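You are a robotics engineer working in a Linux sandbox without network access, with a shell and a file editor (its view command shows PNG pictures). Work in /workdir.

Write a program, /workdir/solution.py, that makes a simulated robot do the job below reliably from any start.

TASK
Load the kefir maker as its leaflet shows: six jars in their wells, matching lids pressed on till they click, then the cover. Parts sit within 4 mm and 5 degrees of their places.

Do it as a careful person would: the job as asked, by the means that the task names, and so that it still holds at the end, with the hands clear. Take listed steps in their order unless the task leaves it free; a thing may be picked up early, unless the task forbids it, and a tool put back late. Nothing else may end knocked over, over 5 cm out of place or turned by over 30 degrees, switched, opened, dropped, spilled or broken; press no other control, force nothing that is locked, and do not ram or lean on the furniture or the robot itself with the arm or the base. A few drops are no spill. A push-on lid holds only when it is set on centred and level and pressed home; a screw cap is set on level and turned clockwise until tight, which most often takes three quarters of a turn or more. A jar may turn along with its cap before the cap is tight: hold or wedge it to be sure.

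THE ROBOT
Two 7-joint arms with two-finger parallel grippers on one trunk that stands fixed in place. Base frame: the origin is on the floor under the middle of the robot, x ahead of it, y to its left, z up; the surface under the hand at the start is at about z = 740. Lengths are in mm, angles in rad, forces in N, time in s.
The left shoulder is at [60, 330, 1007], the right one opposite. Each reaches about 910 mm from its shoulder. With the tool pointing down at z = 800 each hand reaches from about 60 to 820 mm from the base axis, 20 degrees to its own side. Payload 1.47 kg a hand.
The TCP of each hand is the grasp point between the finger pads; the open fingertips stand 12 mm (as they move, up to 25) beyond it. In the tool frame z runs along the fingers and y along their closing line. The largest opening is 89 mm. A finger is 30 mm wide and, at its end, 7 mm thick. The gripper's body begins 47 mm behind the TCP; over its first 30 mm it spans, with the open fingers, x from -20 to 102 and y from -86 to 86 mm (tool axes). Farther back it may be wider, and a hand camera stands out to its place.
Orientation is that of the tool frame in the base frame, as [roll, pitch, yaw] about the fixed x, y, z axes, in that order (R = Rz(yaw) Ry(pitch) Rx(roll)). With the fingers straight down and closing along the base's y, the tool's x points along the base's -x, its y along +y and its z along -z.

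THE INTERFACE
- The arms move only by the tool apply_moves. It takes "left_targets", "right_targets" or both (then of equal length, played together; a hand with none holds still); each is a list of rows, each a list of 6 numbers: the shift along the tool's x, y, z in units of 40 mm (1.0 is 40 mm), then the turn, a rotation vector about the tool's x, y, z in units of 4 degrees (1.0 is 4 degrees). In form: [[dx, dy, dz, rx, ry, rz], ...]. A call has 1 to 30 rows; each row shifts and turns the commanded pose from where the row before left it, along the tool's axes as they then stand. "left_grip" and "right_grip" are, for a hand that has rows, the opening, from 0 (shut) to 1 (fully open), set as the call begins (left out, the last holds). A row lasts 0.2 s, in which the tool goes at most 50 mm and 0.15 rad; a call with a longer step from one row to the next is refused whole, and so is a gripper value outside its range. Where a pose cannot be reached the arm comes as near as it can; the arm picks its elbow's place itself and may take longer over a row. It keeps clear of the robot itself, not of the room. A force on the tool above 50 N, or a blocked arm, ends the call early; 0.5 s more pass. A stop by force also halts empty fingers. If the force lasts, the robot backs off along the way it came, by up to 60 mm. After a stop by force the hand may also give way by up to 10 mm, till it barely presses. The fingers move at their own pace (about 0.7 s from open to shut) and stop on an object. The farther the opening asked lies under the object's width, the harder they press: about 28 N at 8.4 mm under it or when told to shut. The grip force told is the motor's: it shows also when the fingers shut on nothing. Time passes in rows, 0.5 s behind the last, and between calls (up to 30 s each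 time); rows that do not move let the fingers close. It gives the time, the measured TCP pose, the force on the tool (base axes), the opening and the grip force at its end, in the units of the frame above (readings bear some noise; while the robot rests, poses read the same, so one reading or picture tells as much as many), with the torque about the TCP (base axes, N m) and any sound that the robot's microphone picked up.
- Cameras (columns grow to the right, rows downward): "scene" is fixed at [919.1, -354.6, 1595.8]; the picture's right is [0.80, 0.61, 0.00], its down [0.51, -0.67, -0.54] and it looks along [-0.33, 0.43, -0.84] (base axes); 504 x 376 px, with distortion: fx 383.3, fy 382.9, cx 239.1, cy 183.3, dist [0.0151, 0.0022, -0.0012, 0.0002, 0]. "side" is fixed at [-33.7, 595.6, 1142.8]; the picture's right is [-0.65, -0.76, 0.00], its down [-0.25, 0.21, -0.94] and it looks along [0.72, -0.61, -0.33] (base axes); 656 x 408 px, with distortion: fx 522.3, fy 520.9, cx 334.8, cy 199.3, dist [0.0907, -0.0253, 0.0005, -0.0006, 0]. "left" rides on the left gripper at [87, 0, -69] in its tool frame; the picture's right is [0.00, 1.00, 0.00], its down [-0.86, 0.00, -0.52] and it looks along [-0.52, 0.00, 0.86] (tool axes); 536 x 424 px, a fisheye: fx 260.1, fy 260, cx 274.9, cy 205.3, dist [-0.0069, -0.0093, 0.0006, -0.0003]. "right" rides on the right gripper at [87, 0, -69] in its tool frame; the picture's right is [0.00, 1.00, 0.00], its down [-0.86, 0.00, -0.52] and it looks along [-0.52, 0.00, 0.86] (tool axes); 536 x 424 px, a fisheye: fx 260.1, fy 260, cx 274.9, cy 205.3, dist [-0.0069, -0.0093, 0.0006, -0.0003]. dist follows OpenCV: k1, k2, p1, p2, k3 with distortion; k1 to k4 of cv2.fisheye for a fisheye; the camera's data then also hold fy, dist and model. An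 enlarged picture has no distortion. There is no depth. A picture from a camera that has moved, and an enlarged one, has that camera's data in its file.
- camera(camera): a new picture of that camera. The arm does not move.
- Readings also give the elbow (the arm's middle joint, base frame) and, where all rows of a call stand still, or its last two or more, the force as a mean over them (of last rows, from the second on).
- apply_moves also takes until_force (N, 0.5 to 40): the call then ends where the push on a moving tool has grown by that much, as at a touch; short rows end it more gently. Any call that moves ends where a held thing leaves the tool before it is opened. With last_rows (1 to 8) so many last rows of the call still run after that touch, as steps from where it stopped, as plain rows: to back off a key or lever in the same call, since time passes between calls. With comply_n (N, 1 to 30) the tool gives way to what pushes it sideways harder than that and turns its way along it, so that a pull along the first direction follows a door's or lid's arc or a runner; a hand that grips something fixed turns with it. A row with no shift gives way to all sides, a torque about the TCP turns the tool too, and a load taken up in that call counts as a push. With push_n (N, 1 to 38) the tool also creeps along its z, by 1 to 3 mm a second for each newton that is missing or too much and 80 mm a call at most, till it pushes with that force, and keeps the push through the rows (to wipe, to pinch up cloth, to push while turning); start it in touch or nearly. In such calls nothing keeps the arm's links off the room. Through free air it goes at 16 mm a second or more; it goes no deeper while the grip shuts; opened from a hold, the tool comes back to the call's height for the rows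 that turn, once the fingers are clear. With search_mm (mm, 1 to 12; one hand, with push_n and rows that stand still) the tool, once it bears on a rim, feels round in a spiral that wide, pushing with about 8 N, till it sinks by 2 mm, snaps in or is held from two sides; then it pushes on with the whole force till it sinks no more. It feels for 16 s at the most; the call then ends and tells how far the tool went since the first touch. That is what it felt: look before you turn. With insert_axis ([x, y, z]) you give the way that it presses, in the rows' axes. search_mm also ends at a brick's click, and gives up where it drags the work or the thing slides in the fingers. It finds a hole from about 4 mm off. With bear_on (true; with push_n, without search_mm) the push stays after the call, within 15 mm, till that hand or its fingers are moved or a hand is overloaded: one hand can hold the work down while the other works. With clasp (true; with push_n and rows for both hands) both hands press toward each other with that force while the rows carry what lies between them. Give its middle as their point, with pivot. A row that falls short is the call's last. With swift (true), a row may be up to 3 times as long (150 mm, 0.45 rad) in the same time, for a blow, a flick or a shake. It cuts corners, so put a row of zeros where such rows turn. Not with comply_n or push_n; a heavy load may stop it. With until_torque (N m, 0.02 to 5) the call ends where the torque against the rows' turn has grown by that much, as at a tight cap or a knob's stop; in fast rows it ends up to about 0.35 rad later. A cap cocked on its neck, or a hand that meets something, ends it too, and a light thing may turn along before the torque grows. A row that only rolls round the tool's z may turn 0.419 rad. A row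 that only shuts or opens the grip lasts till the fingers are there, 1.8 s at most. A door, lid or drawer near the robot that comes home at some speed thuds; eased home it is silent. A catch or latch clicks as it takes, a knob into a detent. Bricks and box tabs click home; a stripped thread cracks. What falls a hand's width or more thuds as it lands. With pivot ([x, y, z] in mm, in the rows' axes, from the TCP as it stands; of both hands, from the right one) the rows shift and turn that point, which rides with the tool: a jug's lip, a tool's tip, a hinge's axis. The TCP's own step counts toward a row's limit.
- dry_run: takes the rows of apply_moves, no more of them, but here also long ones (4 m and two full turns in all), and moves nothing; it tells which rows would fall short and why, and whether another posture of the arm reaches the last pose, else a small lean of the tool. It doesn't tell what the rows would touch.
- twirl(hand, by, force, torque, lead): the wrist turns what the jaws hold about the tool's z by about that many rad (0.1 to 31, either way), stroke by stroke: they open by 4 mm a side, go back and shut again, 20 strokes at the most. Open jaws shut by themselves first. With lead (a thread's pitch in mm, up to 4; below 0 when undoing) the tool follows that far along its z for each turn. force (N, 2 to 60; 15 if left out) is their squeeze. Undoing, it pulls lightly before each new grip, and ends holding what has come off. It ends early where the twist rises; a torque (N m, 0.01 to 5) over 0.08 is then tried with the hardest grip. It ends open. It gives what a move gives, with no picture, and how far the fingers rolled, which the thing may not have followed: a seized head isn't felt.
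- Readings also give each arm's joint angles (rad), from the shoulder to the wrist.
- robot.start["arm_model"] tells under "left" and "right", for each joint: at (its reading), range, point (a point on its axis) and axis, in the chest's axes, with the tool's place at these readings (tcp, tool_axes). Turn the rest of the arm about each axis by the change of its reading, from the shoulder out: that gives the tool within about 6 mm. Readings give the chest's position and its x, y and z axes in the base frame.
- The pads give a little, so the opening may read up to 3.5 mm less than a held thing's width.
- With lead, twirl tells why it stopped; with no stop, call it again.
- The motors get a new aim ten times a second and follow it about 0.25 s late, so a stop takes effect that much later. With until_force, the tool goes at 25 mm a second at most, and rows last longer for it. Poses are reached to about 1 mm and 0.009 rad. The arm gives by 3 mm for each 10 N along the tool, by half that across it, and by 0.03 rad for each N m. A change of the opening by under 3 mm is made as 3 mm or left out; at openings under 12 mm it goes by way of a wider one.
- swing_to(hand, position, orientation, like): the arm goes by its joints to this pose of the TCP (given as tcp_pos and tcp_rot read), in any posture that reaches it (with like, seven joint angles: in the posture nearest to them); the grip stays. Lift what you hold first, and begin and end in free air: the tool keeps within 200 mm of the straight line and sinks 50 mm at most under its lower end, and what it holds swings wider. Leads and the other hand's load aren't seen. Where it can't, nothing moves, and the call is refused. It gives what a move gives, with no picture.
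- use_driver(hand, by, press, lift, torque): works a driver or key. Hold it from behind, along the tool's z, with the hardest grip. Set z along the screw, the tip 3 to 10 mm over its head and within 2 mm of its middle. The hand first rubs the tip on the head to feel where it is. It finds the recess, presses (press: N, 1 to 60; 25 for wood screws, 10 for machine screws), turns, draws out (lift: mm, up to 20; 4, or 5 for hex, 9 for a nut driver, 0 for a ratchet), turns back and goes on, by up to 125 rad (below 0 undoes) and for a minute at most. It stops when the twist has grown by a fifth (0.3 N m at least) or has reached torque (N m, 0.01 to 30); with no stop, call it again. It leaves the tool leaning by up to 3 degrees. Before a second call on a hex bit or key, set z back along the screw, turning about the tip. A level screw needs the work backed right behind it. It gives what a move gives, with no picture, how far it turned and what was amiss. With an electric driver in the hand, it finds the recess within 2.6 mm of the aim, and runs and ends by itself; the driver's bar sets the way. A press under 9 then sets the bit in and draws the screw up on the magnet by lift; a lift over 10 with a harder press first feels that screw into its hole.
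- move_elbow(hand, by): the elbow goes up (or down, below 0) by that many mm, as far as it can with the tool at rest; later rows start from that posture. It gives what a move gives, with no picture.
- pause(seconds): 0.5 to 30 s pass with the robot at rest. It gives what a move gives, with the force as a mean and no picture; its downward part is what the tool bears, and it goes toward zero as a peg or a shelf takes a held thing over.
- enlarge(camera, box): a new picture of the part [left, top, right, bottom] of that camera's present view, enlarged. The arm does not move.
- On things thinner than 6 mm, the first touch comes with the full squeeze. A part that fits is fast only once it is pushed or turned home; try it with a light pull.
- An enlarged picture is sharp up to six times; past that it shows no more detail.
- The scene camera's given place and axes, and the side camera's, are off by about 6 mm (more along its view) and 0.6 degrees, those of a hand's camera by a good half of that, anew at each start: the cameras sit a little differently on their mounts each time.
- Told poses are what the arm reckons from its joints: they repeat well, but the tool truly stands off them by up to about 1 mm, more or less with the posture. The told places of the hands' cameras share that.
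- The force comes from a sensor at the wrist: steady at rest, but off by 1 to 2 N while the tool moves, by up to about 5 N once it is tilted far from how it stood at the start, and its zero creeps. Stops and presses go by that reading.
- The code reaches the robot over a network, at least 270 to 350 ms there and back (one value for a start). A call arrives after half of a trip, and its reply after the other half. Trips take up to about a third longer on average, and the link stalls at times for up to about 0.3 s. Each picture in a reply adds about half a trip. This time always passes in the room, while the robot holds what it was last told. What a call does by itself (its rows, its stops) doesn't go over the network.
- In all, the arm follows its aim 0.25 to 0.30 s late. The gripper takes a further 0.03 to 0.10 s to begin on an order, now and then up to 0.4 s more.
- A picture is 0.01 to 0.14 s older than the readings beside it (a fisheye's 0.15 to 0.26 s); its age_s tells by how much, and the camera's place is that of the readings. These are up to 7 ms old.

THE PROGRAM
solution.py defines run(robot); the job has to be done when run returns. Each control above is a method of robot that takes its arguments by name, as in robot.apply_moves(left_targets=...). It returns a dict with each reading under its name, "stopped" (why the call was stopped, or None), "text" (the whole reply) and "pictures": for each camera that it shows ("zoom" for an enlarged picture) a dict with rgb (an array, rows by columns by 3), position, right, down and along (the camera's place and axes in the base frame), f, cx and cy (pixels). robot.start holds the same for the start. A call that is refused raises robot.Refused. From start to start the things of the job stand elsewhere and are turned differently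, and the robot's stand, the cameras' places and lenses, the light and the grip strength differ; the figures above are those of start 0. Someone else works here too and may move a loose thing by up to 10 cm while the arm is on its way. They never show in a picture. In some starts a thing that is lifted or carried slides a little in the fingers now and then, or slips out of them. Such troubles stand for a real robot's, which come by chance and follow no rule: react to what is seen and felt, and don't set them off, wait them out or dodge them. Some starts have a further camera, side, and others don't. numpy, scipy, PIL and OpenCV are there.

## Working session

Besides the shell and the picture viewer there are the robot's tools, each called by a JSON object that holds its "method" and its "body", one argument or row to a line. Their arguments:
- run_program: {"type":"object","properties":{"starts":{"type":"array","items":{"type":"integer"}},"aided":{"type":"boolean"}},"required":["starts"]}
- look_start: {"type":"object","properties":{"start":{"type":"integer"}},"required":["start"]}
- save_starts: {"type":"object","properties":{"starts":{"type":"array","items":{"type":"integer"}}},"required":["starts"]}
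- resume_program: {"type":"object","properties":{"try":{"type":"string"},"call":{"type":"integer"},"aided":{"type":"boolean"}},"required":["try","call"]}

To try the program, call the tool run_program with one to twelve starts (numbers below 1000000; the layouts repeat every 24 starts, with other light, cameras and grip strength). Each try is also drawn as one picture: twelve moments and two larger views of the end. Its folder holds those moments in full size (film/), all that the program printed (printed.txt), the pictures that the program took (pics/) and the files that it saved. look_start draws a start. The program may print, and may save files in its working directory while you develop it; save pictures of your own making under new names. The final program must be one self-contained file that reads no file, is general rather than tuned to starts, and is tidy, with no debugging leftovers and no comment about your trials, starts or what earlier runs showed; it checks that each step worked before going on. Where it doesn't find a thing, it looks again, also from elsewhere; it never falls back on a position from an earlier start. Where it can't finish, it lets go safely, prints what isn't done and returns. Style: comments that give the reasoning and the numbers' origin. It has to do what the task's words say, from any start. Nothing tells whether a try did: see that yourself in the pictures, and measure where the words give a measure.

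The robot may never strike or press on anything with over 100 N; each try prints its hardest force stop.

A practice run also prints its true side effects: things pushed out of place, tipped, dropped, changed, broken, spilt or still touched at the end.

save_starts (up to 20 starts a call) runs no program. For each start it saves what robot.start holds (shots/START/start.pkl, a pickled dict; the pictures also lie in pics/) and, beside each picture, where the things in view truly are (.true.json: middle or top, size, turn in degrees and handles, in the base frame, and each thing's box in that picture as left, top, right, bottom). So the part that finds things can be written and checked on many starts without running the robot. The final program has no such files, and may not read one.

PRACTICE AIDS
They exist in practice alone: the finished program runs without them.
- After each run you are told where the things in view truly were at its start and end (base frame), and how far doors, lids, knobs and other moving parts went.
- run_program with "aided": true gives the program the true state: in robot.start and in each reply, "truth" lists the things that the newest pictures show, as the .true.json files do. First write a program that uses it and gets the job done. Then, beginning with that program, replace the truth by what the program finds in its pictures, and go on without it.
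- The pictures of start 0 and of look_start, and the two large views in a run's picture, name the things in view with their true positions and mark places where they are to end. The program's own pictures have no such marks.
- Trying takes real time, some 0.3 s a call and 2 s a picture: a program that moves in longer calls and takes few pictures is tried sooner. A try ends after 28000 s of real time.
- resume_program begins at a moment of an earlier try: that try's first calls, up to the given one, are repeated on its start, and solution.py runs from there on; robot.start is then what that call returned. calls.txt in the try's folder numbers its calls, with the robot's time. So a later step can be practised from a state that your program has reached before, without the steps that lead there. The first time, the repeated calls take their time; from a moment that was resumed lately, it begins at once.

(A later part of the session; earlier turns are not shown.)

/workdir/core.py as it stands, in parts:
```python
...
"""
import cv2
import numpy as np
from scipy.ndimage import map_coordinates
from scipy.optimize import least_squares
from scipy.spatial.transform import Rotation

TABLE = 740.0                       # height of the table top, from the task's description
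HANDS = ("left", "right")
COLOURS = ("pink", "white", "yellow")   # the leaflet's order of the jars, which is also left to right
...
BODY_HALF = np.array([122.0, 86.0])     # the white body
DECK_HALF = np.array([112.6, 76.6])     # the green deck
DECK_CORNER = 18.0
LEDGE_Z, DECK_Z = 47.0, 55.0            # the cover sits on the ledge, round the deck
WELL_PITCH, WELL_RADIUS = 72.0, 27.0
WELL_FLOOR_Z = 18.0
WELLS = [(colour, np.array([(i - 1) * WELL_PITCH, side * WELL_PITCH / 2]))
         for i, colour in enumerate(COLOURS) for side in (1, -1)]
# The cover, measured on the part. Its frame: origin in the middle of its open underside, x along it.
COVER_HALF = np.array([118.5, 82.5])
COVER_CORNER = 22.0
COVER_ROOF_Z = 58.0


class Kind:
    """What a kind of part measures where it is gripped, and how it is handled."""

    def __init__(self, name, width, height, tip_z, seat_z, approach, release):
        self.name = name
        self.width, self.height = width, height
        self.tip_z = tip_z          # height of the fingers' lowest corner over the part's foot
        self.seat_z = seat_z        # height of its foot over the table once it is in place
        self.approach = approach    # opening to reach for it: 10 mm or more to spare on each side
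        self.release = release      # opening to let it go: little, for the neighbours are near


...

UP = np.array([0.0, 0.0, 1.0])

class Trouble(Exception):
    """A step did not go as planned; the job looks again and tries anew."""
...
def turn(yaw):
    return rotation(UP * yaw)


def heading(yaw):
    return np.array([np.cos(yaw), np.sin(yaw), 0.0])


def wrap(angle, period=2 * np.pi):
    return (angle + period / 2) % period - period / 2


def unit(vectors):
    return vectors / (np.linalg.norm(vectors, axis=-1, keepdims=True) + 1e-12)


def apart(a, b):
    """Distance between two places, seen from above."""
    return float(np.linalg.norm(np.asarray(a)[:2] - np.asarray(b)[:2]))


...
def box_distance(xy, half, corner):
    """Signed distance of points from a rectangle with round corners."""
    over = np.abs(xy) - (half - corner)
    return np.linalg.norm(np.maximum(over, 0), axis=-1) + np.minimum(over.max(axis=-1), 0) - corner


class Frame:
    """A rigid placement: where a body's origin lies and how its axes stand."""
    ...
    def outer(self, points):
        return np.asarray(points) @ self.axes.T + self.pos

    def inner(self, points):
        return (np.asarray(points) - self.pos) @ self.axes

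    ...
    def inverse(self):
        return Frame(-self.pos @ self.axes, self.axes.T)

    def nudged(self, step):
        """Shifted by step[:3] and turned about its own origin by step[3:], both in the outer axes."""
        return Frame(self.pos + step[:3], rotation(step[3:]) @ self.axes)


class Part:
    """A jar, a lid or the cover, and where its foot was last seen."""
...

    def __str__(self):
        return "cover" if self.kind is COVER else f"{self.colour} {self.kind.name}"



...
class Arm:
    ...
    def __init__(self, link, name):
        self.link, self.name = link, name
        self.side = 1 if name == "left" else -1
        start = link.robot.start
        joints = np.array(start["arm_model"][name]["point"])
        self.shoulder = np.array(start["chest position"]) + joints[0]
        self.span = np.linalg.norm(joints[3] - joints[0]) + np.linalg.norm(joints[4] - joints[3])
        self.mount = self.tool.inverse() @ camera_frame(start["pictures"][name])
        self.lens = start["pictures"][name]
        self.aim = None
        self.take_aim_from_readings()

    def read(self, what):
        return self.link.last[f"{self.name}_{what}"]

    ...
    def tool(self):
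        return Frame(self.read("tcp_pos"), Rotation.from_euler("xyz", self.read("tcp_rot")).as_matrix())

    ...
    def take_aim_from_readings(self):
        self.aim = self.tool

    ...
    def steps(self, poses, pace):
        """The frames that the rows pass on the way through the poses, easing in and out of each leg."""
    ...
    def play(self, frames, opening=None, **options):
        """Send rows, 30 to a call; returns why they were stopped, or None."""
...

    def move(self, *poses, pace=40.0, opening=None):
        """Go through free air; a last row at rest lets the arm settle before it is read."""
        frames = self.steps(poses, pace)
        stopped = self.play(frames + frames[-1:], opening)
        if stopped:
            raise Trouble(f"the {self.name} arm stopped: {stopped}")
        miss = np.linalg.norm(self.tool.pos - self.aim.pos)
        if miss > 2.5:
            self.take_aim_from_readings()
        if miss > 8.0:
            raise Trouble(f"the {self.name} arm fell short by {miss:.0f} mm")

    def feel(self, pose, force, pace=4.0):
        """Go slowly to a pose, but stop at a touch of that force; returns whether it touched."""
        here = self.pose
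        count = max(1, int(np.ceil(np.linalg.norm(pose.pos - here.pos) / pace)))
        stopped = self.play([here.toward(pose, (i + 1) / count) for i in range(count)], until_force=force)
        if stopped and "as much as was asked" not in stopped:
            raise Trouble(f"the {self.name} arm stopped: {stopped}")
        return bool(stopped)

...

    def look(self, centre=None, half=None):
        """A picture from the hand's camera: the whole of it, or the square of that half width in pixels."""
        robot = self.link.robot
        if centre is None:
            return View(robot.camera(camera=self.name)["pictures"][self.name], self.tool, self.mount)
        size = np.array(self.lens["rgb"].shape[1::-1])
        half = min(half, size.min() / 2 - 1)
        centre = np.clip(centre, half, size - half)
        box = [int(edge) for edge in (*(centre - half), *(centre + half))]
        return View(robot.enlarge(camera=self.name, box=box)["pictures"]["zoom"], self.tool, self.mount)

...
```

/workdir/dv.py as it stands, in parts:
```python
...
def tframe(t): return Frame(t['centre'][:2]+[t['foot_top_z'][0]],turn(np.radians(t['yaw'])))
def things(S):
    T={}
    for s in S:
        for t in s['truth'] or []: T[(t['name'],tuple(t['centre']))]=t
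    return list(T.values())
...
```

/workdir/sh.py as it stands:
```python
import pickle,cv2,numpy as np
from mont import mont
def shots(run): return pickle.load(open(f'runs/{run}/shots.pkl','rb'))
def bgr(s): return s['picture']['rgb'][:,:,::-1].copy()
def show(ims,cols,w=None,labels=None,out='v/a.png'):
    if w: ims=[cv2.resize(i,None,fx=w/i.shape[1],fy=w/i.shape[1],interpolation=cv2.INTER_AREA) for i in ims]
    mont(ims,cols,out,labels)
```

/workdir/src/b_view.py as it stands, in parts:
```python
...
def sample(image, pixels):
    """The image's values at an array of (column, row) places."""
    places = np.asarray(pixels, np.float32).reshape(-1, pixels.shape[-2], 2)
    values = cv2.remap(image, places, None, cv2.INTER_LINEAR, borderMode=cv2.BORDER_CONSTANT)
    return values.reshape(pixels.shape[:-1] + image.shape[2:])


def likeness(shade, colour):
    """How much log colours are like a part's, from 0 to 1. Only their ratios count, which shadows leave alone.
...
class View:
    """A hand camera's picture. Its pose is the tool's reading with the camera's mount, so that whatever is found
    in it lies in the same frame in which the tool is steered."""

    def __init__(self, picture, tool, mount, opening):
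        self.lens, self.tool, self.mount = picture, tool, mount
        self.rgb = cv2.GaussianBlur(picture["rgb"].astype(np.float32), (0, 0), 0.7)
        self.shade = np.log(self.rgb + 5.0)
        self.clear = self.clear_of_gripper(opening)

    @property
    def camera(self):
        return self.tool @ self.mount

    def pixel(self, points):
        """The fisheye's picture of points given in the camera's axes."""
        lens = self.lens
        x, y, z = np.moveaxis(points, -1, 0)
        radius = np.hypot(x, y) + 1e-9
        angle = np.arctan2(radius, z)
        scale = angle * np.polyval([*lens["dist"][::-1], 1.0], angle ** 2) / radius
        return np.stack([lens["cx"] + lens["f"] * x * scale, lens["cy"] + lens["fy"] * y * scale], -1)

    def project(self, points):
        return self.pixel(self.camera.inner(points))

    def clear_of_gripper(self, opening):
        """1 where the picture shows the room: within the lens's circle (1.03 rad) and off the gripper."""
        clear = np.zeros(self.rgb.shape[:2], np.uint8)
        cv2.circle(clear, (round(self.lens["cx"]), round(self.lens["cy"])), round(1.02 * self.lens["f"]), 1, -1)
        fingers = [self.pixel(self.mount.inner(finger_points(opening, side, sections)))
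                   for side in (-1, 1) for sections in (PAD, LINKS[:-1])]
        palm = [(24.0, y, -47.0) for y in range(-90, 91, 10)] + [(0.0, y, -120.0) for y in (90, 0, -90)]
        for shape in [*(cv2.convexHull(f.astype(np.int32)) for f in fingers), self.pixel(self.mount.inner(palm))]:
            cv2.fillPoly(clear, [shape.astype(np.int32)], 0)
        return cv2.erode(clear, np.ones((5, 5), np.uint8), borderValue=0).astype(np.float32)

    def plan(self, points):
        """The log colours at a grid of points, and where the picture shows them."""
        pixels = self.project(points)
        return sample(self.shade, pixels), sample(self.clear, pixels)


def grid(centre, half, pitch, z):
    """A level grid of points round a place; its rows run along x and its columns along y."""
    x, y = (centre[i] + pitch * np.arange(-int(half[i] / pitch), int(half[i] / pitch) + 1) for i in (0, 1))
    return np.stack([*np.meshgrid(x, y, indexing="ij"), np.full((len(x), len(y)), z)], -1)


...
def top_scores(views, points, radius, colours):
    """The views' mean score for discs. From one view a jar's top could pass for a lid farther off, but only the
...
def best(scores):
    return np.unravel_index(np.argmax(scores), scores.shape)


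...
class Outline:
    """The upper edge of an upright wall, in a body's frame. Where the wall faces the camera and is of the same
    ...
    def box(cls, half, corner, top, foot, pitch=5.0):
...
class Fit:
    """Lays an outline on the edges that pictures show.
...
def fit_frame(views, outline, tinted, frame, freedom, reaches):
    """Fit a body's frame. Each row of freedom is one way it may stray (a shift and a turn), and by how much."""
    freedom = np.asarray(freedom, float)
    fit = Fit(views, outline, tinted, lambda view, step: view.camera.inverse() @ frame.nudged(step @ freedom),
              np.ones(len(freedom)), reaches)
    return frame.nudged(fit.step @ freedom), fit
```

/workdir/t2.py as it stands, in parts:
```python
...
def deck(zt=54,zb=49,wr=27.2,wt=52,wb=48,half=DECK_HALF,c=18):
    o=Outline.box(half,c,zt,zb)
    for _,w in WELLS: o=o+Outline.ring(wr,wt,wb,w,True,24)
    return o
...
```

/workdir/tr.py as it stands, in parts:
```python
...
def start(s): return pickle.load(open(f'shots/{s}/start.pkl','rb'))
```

```bash
cd /workdir && python3 - <<'E'
s=open('src/a_base.py').read()
s=s.replace("from scipy.ndimage import map_coordinates\nfrom scipy.optimize import least_squares\n","")
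s=s.replace("DECK_HALF = np.array([112.6, 76.6])     # the green deck\nDECK_CORNER = 18.0","DECK_HALF = np.array([113.2, 77.15])    # the green deck\nBODY_CORNER, DECK_CORNER = 25.0, 18.5")
s=s.replace("COVER_HALF = np.array([118.5, 82.5])\nCOVER_CORNER = 22.0\n","COVER_HALF = np.array([118.3, 82.3])\nCOVER_CORNER = 20.0\n")
a=s.index("class Kind:"); b=s.index("UP = np.array")
s=s[:a]+'''@dataclass(frozen=True)
class Kind:
    """What a kind of part measures, and how it is handled. Heights count from its foot."""
    name: str
    width: float        # where it is gripped
    height: float
    top_radius: float   # the disc by which it is known in a picture: the kefir, the lid's top, the knob's head
    top_z: float
    tip_z: float        # height of the fingers' lowest corner
    seat_z: float       # height of its foot over the table once it is in place
    entry: float        # how far over its seat it first meets what takes it
    approach: float     # opening to reach for it: 10 mm or more to spare on each side
    release: float      # opening to let it go: little, for the neighbours are near


# A seated jar stands 37 mm deep, so the fingers end 7 mm over the deck. A lid is gripped 3 mm clear of the table,
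# the cover's knob 5 mm clear of the roof. A lid sinks 12 mm over the jar's neck, the cover 8 mm over the deck.
JAR = Kind("jar", width=52.0, height=71.0, top_radius=21.35, top_z=68.4, tip_z=44.0,
           seat_z=WELL_FLOOR_Z, entry=37.0, approach=76.0, release=62.0)
LID = Kind("lid", width=54.0, height=15.0, top_radius=26.67, top_z=14.7, tip_z=3.0,
           seat_z=WELL_FLOOR_Z + 59.0, entry=12.0, approach=74.0, release=63.0)
COVER = Kind("cover", width=28.0, height=84.0, top_radius=13.5, top_z=82.0, tip_z=63.0,
             seat_z=LEDGE_Z, entry=8.0, approach=54.0, release=50.0)

'''+s[b:]
s=s.replace('import cv2\nimport numpy','from dataclasses import dataclass\n\nimport cv2\nimport numpy')
s=s.replace('''    def __str__(self):
        return "cover"''','''    @property
    def top(self):
        return self.frame.outer(UP * self.kind.top_z)

    def skin(self):
        """Points round its foot and its top."""
        ring = np.array([heading(a) for a in np.arange(16) * np.pi / 8]) * self.kind.width / 2
        return self.frame.outer(np.vstack([ring, ring + UP * self.kind.height]))

    def distance(self, points):
        """How far points lie outside of it."""
        local = self.frame.inner(points)
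        beyond = np.abs(local[..., 2] - self.kind.height / 2) - self.kind.height / 2
        gap = np.maximum(np.hypot(local[..., 0], local[..., 1]) - self.kind.width / 2, beyond)
        if self.kind is COVER:
            gap = np.minimum(gap, np.maximum(box_distance(local[..., :2], COVER_HALF, COVER_CORNER),
                                             local[..., 2] - COVER_ROOF_Z))
        return gap

    def __str__(self):
        return "cover"''')
open('src/a_base.py','w').write(s)

s=open('src/b_view.py').read()
s=s.replace('''        """The fisheye's picture of points given in the camera's axes."""''','''        """The fisheye's picture of points given in the camera's axes; the first pixel's middle is at 0.5."""''')
s=s.replace('''lens["cy"] + lens["fy"] * y * scale], -1)''','''lens["cy"] + lens["fy"] * y * scale], -1) - 0.5''')
s=s.replace('''    def plan(self, points):''','''    def without(self, parts):
        """The same view, blind where these parts stand in the way."""
        view = copy(self)
        view.clear = self.clear.copy()
        for part in parts:
            hull = cv2.convexHull(self.project(part.skin()).astype(np.int32))
            cv2.fillPoly(view.clear, [hull], 0)
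            cv2.polylines(view.clear, [hull], True, 0, 7)
        return view

    def plan(self, points):''')
open('src/b_view.py','w').write(s)
s=open('src/a_base.py').read()
s=s.replace('from dataclasses','from copy import copy\nfrom dataclasses'); open('src/a_base.py','w').write(s)

s=open('src/c_arm.py').read()
a=s.index("    def look(self")
s=s[:a]+'''    def look(self):
        picture = self.link.robot.camera(camera=self.name)["pictures"][self.name]
        return View(picture, self.tool, self.mount, self.read("opening"))
'''
s=s.replace('        self.lens = start["pictures"][name]\n','        self.calibrated = False\n')
a=s.index("    def move(self"); b=s.index("    def feel(self")
s=s[:a]+'''    def move(self, *poses, pace=40.0, opening=None):
        """Go through free air; a last row at rest lets the arm settle before it is read."""
        for way in (poses, poses[-1:]):
            frames = self.steps(way, pace)
            stopped = self.play(frames + frames[-1:], opening)
            if stopped:
                raise Trouble(f"the {self.name} arm stopped: {stopped}")
            if np.linalg.norm(self.read("contact_force")) > 15.0:
                raise Trouble(f"the {self.name} arm met something")
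            miss = np.linalg.norm(self.tool.pos - self.aim.pos)
            if miss < 3.0:
                return
            self.take_aim_from_readings()
        raise Trouble(f"the {self.name} arm fell short by {miss:.0f} mm")

'''+s[b:]
open('src/c_arm.py','w').write(s)
E
cat > src/b2_find.py <<'E'


# ----------------------------------------------------------------------------------------------- finding things

WORK_MIDDLE, WORK_HALF = np.array([600.0, 0.0, TABLE]), (420.0, 520.0)     # all that the hands can reach
FOUND = 0.55        # a top that is there scores 0.6 to 1; one that a taller or lower thing feigns, up to 0.5

# The green ends at the deck's rounded upper edge, or at the foot of its wall where that is in view.
DECK_EDGE = Outline.box(DECK_HALF, DECK_CORNER, 53.0, 47.6)
WELL_EDGES = [Outline.ring(WELL_RADIUS + 0.5, 54.3, 47.5, xy, hole=True, count=24) for _, xy in WELLS]
COVER_EDGE = Outline.box(COVER_HALF, COVER_CORNER, COVER_ROOF_Z - 3.0, 0.0)


def freedom(shift=0.0, rise=0.0, yaw=0.0, pitch=(0.0, 0.0, 0.0)):
    """The ways that a body may stray in a fit: along the table, up, about the upright and about a level axis."""
    return np.vstack([np.diag([shift, shift, rise, 0.0, 0.0, yaw])[[0, 1, 2, 5]], [0.0, 0.0, 0.0, *pitch]])


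def spot_maker(views):
    """The maker roughly, from its green deck with the six holes. Which side is which remains open."""
    points = grid(WORK_MIDDLE, WORK_HALF, 4.0, TABLE + DECK_Z)
    plans = [view.plan(points) for view in views]
    green = sum(likeness(shade, "green") * clear for shade, clear in plans)
    green /= np.maximum(sum(clear for _, clear in plans), 1.0)
    yaws, scores = np.radians(np.arange(0, 180, 3)), []
    for yaw in yaws:
        xy = (grid((0, 0), (160, 160), 4.0, 0.0) @ turn(yaw))[..., :2]
        outside = box_distance(xy, DECK_HALF, DECK_CORNER)
        on = (outside < 0) & np.all([np.linalg.norm(xy - well, axis=-1) > WELL_RADIUS for _, well in WELLS], axis=0)
        off = (outside < 16) & ~on
        pattern = (on / on.sum() - off / off.sum()).astype(np.float32)
        scores.append(cv2.filter2D(green, -1, pattern, borderType=cv2.BORDER_CONSTANT))
    which, row, column = best(np.array(scores))
    if scores[which][row, column] < 0.25:
        raise Trouble("the maker is not in sight")
    return Frame(points[row, column] - UP * DECK_Z, turn(yaws[which]))


def fit_maker(views, maker, in_the_way, reach):
    """The maker exactly, by the edges of its deck and its empty wells; None if they aren't where expected."""
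    views = [view.without(in_the_way) for view in views]
    frame, fit = fit_frame(views, sum(WELL_EDGES, DECK_EDGE), True, Frame([*maker.pos[:2], TABLE], maker.axes),
                           freedom(shift=reach, rise=0.5, yaw=reach / 100), [reach, reach / 2, 2.5, 1.5])
    return frame if fit.share > 0.6 and fit.count > 25 else None


def fit_mount(views, maker):
    """Where the camera truly sits on the hand: the mount that lays the deck right in all the views at once.

    The robot's description puts the told mount off by some 3 mm and 0.005 rad.
    """
    told = views[0].mount

    def place(view, step):
        return (view.tool @ told.nudged(step[3:])).inverse() @ maker.nudged([*step[:2], 0.0, 0.0, 0.0, step[2]])

    fit = Fit(views, sum(WELL_EDGES, DECK_EDGE), True, place, [10.0, 10.0, 0.1] + [3.0] * 3 + [0.005] * 3,
              [12.0, 8.0, 5.0, 3.0, 2.0, 1.5])
    if fit.share < 0.75:
        raise Trouble("the maker's pictures don't agree")
    return told.nudged(fit.step[3:])


def label_greens(views, maker):
    """For the maker's -y and +y side, how green the band is where the label would be; None if it isn't seen."""
    greens = []
    for side in (-1, 1):
        band = maker.outer([[(x, side * BODY_HALF[1], z) for x in range(-60, 61, 4)] for z in range(18, 31, 3)])
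        facing = [view for view in views if unit(view.camera.pos - band[2, 15]) @ maker.axes[:, 1] * side > 0.3]
        plans = [view.plan(band) for view in facing]
        seen = [np.average(likeness(shade, "green"), weights=clear) for shade, clear in plans if clear.mean() > 0.6]
        greens.append(max(seen, default=None))
    return greens


def fit_part(views, part, ways, reaches):
    """A part's frame by the edge of its top, or the cover's by its outline. It turns about the middle of that."""
    tinted = part.kind is COVER
    edge = COVER_EDGE if tinted else Outline.ring(part.kind.top_radius, part.kind.top_z)
    to_top = Frame(UP * part.kind.top_z)
    edge = Outline(edge.xy, edge.outward, edge.top - part.kind.top_z, edge.foot - part.kind.top_z)
    top, fit = fit_frame(views, edge, tinted, part.frame @ to_top, ways, reaches)
    return Part(part.kind, part.colour, top @ to_top.inverse()), fit


def spot_top(views, part, reach, rises=(0.0,)):
    """The part moved to where its top shows best, near where it was and at one of some heights; and that score."""
    found = []
    for rise in rises:
        points = grid(part.top, (reach + 40.0,) * 2, 1.0 if reach < 30 else 2.0, part.top[2] + rise)
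        scores = top_scores(views, points, part.kind.top_radius, [part.colour])[0]
        scores *= np.linalg.norm((points - part.top)[..., :2], axis=-1) <= reach
        found.append((scores.max(), points[best(scores)] - part.top))
    score, shift = max(found, key=lambda entry: entry[0])
    return Part(part.kind, part.colour, Frame(part.frame.pos + shift, part.frame.axes)), score


def measure(views, part, reach):
    """An upright part anew, if it is still within reach of where it was; else None."""
    if part.kind is COVER:
        part, fit = fit_part(views, part, freedom(shift=reach, yaw=0.05), [reach, 5.0, 3.0, 1.5])
        return part if fit.share > 0.5 else None
    part, score = spot_top(views, part, reach)
    return fit_part(views, part, freedom(shift=2.0), [1.5, 1.0, 0.7])[0] if score > 0.4 else None


def turn_cover(views, cover):
    """The cover, known by its knob so far, at the yaw at which its outline fits best; None if it fits at none."""
    fits = [fit_part(views, Part(COVER, cover.colour, Frame(cover.frame.pos, turn(yaw))),
                     freedom(shift=2.0, yaw=0.05), [8.0, 3.0]) for yaw in np.radians(np.arange(0, 180, 5))]
    return measure(views, max(fits, key=lambda entry: entry[1].share)[0], 6.0)


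def find_parts(views, maker, wanted):
    """The parts that stand on the table. `wanted` counts them by kind and colour. The surest go first and keep
    the weaker from their place, where they would be the same thing taken for another height."""
    candidates = []
    for kind in {kind for kind, _ in wanted}:
        colours = [colour for other, colour in wanted if other is kind]
        points = grid(WORK_MIDDLE, WORK_HALF, 2.0, TABLE + kind.top_z)
        beside = box_distance(maker.inner(points)[..., :2], BODY_HALF, BODY_CORNER) > 20.0
        for colour, scores in zip(colours, top_scores(views, points, kind.top_radius, colours) * beside):
            while scores.max() > FOUND:
                top = points[best(scores)]
                candidates.append((scores.max(), Part(kind, colour, Frame(top - UP * kind.top_z))))
                scores *= np.linalg.norm(points - top, axis=-1) > 40.0
    parts, missing = [], dict(wanted)
    for _, part in sorted(candidates, key=lambda entry: -entry[0]):
        if missing[part.kind, part.colour] and all(apart(part.top, other.top) > 45.0 for other in parts):
            part = turn_cover(views, part) if part.kind is COVER else part
            if part:
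                parts.append(part)
                missing[part.kind, part.colour] -= 1
    return parts


def measure_held(view, part):
    """Where a held part is now, given where it was gripped; None if it is no longer well in the fingers.

    As gripped, its height and lean are known, which makes the measure sharp. If it has slid, they are fitted too.
    """
    closing = view.tool.axes[:, 1]
    slid = part
    if part.kind is not COVER:
        same, score = spot_top([view], part, 4.0)
        same = fit_part([view], same, freedom(shift=2.0), [1.2, 0.8, 0.5])[0]
        if score > 0.4 and abs(np.cross(closing, UP) @ (same.top - part.top)) < 0.8:
            return same
        slid, score = spot_top([view], part, 14.0, rises=np.arange(-12.0, 6.1, 2.0))
        if score < 0.4:
            return None
    reaches = [10.0, 6.0, 3.0, 1.5] if part.kind is COVER else [2.0, 1.2, 0.8, 0.5]
    slid, fit = fit_part([view], slid, freedom(shift=3.0, rise=3.0, yaw=0.05, pitch=closing * 0.05), reaches)
    return slid if fit.share > 0.45 else None


class Room:
    """Which places the views show to be empty: those with the bare table behind them."""

    def __init__(self, views):
        self.views = views
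        self.bare = []
        points = grid(WORK_MIDDLE, (250.0, 300.0), 10.0, TABLE)
        for view in views:
            shade, clear = view.plan(points)
            hue, usual = -np.diff(view.shade), np.median(-np.diff(shade[clear > 0.99]), axis=0)
            bare = (np.linalg.norm(hue - usual, axis=-1) < 0.17) * view.clear
            self.bare.append(cv2.erode(bare, np.ones((7, 7), np.uint8)))

    def empty(self, points):
        return np.any([sample(bare, view.project(points)) > 0.5 for view, bare in zip(self.views, self.bare)], axis=0)
E
cat > build.sh <<'E'
#!/bin/sh
cat src/a_base.py src/b_view.py src/b2_find.py src/c_arm.py src/d_job.py > core.py
E
touch src/d_job.py; sh build.sh
cat > t8.py <<'E'
from dv import *
ims=[]
W={(k,c):2 for k in (JAR,LID) for c in COLOURS}; W[COVER,'green']=1
for n in range(24,36):
    S=shots(f'012_start{n}'); T=things(S); t0=time.time()
    V=[view(s) for s in S]; sv=[v for v,s in zip(V,S) if s['tag']=='survey']
    m=spot_maker(sv)
    for h in HANDS:
        mine=[v for v,s in zip(V,S) if s['hand']==h]; mt=fit_mount(mine,m)
        for v in mine: v.mount=mt
    m=fit_maker(V,m,[],10.); tm=tframe([t for t in T if t['name']=='kefir maker'][0])
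    P=find_parts(sv,m,W); e=[min(apart(t['centre'],p.frame.pos) for t in T if t['name'].endswith(p.kind.name)) for p in P]
    c=[p for p in P if p.kind is COVER][0]; tc=tframe([t for t in T if t['name'].endswith('cover')][0])
    print(n,m.pos-tm.pos,'%.1f'%np.degrees(wrap(m.yaw-tm.yaw,np.pi)),len(P),'%.1f'%max(e),'cover %.1f'%np.degrees(wrap(c.frame.yaw-tc.yaw,np.pi)),[None if g is None else round(float(g),2) for g in label_greens(V,tm)],[None if g is None else round(float(g),2) for g in label_greens(sv,tm)],'t %.1f'%(time.time()-t0))
    if n<28:
        R=Room(sv); g=grid(WORK_MIDDLE,WORK_HALF,2.5,TABLE); im=np.dstack([R.empty(g+UP*z)*255 for z in (0,50,100)]).astype(np.uint8); ims.append(im[::-1,::-1].copy())
show(ims,4)
E
python3 t8.py
```

```text
24 [ 0.06 -0.64 -0.04] -0.2 13 2.2 cover 0.0 [0.39, 0.0] [0.28, 0.0] t 4.4
25 [0.09 0.4  0.07] -0.5 13 2.2 cover 0.0 [0.36, 0.0] [None, 0.0] t 4.3
26 [-0.24  0.02 -0.06] -0.3 13 1.4 cover -0.1 [0.15, None] [None, None] t 4.6
27 [0.28 0.19 0.04] 0.3 13 2.2 cover -0.5 [0.2, 0.0] [None, 0.0] t 4.5
28 [ 0.13  0.25 -0.07] -0.0 13 2.2 cover 0.2 [0.21, 0.0] [0.19, 0.0] t 4.4
29 [-0.02 -0.45  0.09] 0.2 13 3.2 cover -0.5 [0.18, None] [None, None] t 4.2
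30 [-0.27  0.36 -0.02] 0.4 13 2.0 cover -0.5 [0.07, None] [None, None] t 4.1
31 [ 0.35  0.11 -0.23] 0.0 13 2.2 cover -0.1 [0.49, 0.0] [0.49, None] t 4.2
32 [0.2  0.15 0.01] -0.1 13 2.2 cover 0.2 [0.42, None] [None, None] t 4.1
33 [ 0.01 -0.09 -0.07] -0.3 13 1.4 cover 0.0 [0.11, None] [None, None] t 4.0
34 [-0.47 -0.02 -0.07] -0.3 13 2.2 cover -0.1 [0.04, 0.0] [None, None] t 4.2
35 [0.2  0.23 0.01] -0.0 13 2.2 cover -0.5 [0.33, 0.0] [0.33, 0.0] t 4.2
```

View /workdir/v/a.png

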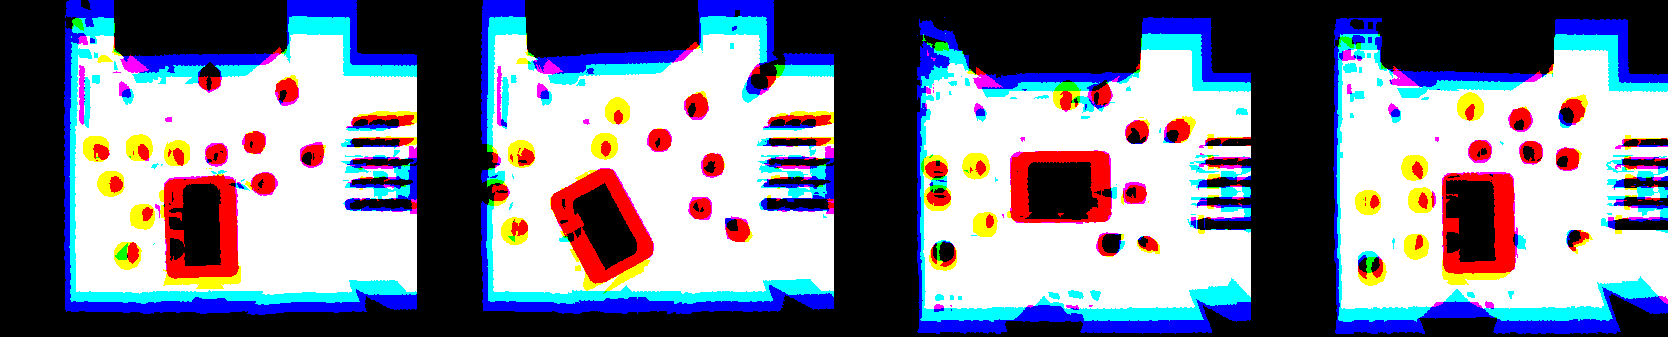

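```bash
cd /workdir && cat > t9.py <<'E'
from dv import *
ims=[];lab=[]
for n in (24,26,27,30,33,34,35):
    S=shots(f'012_start{n}'); T=things(S); tm=tframe([t for t in T if t['name']=='kefir maker'][0]); V=[view(s) for s in S]
    for h in HANDS:
        mine=[v for v,s in zip(V,S) if s['hand']==h]; mt=fit_mount(mine,tm)
        for v in mine: v.mount=mt
    for v,s in zip(V,S):
        if s['tag']=='label':
            P=tm.outer(np.array([[(x,s['side']*86,z) for x in np.arange(-122,122,.5)] for z in np.arange(56,-6,-.5)]))
            ims.append(np.clip(sample(v.rgb,v.project(P))[:,:,::-1]*1.5,0,255).astype(np.uint8)); lab.append(f"{n} {s['side']}")
show(ims,3,None,lab)
E
python3 t9.py
```

```text
(no output)
```

View /workdir/v/a.png

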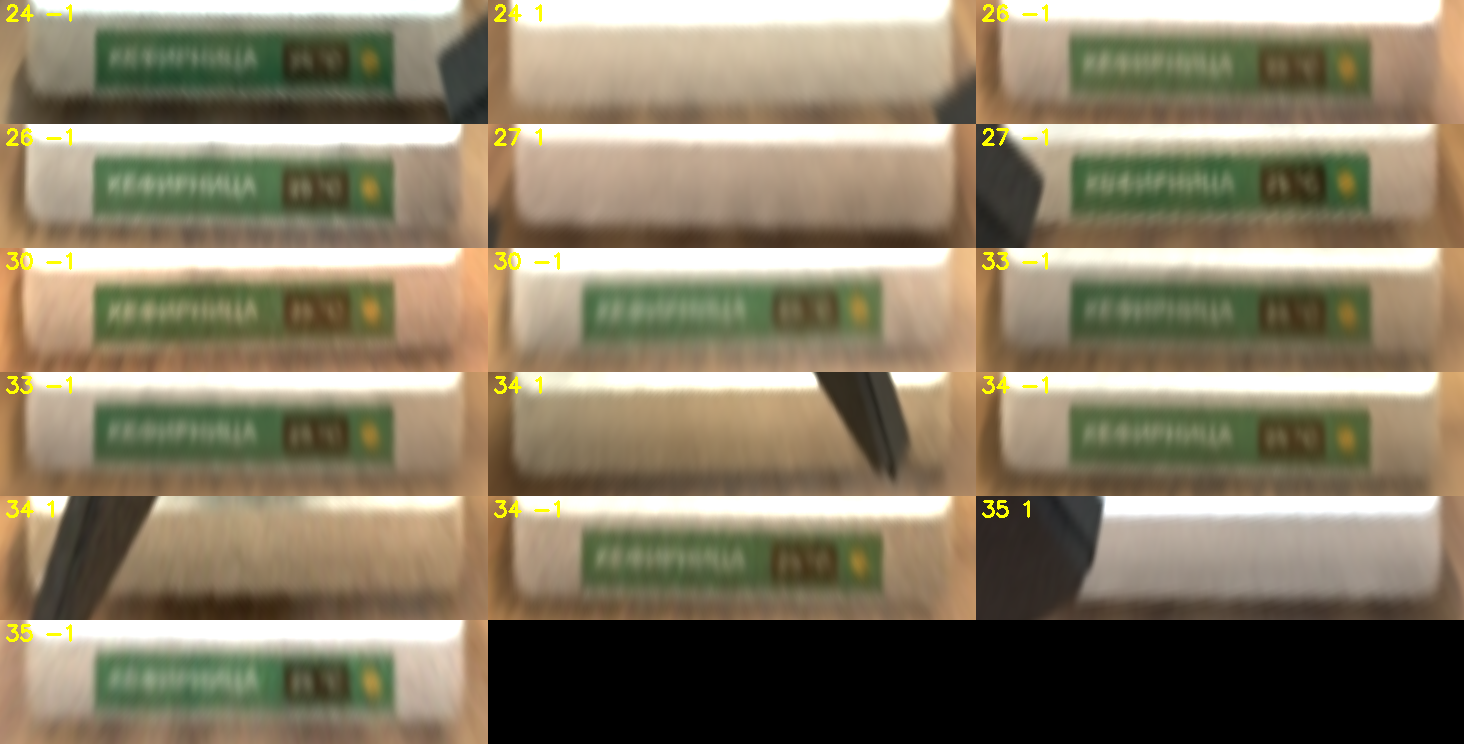

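```bash
cd /workdir && cat > t9.py <<'E'
from dv import *
ims=[];lab=[]
for n in range(24,36):
    S=shots(f'012_start{n}'); ims.append(cv2.resize(bgr(S[1])[0:85,215:395],None,fx=2.5,fy=2.5,interpolation=cv2.INTER_CUBIC)); lab.append(n)
show(ims,4,None,lab)
E
python3 t9.py
```

```text
(no output)
```

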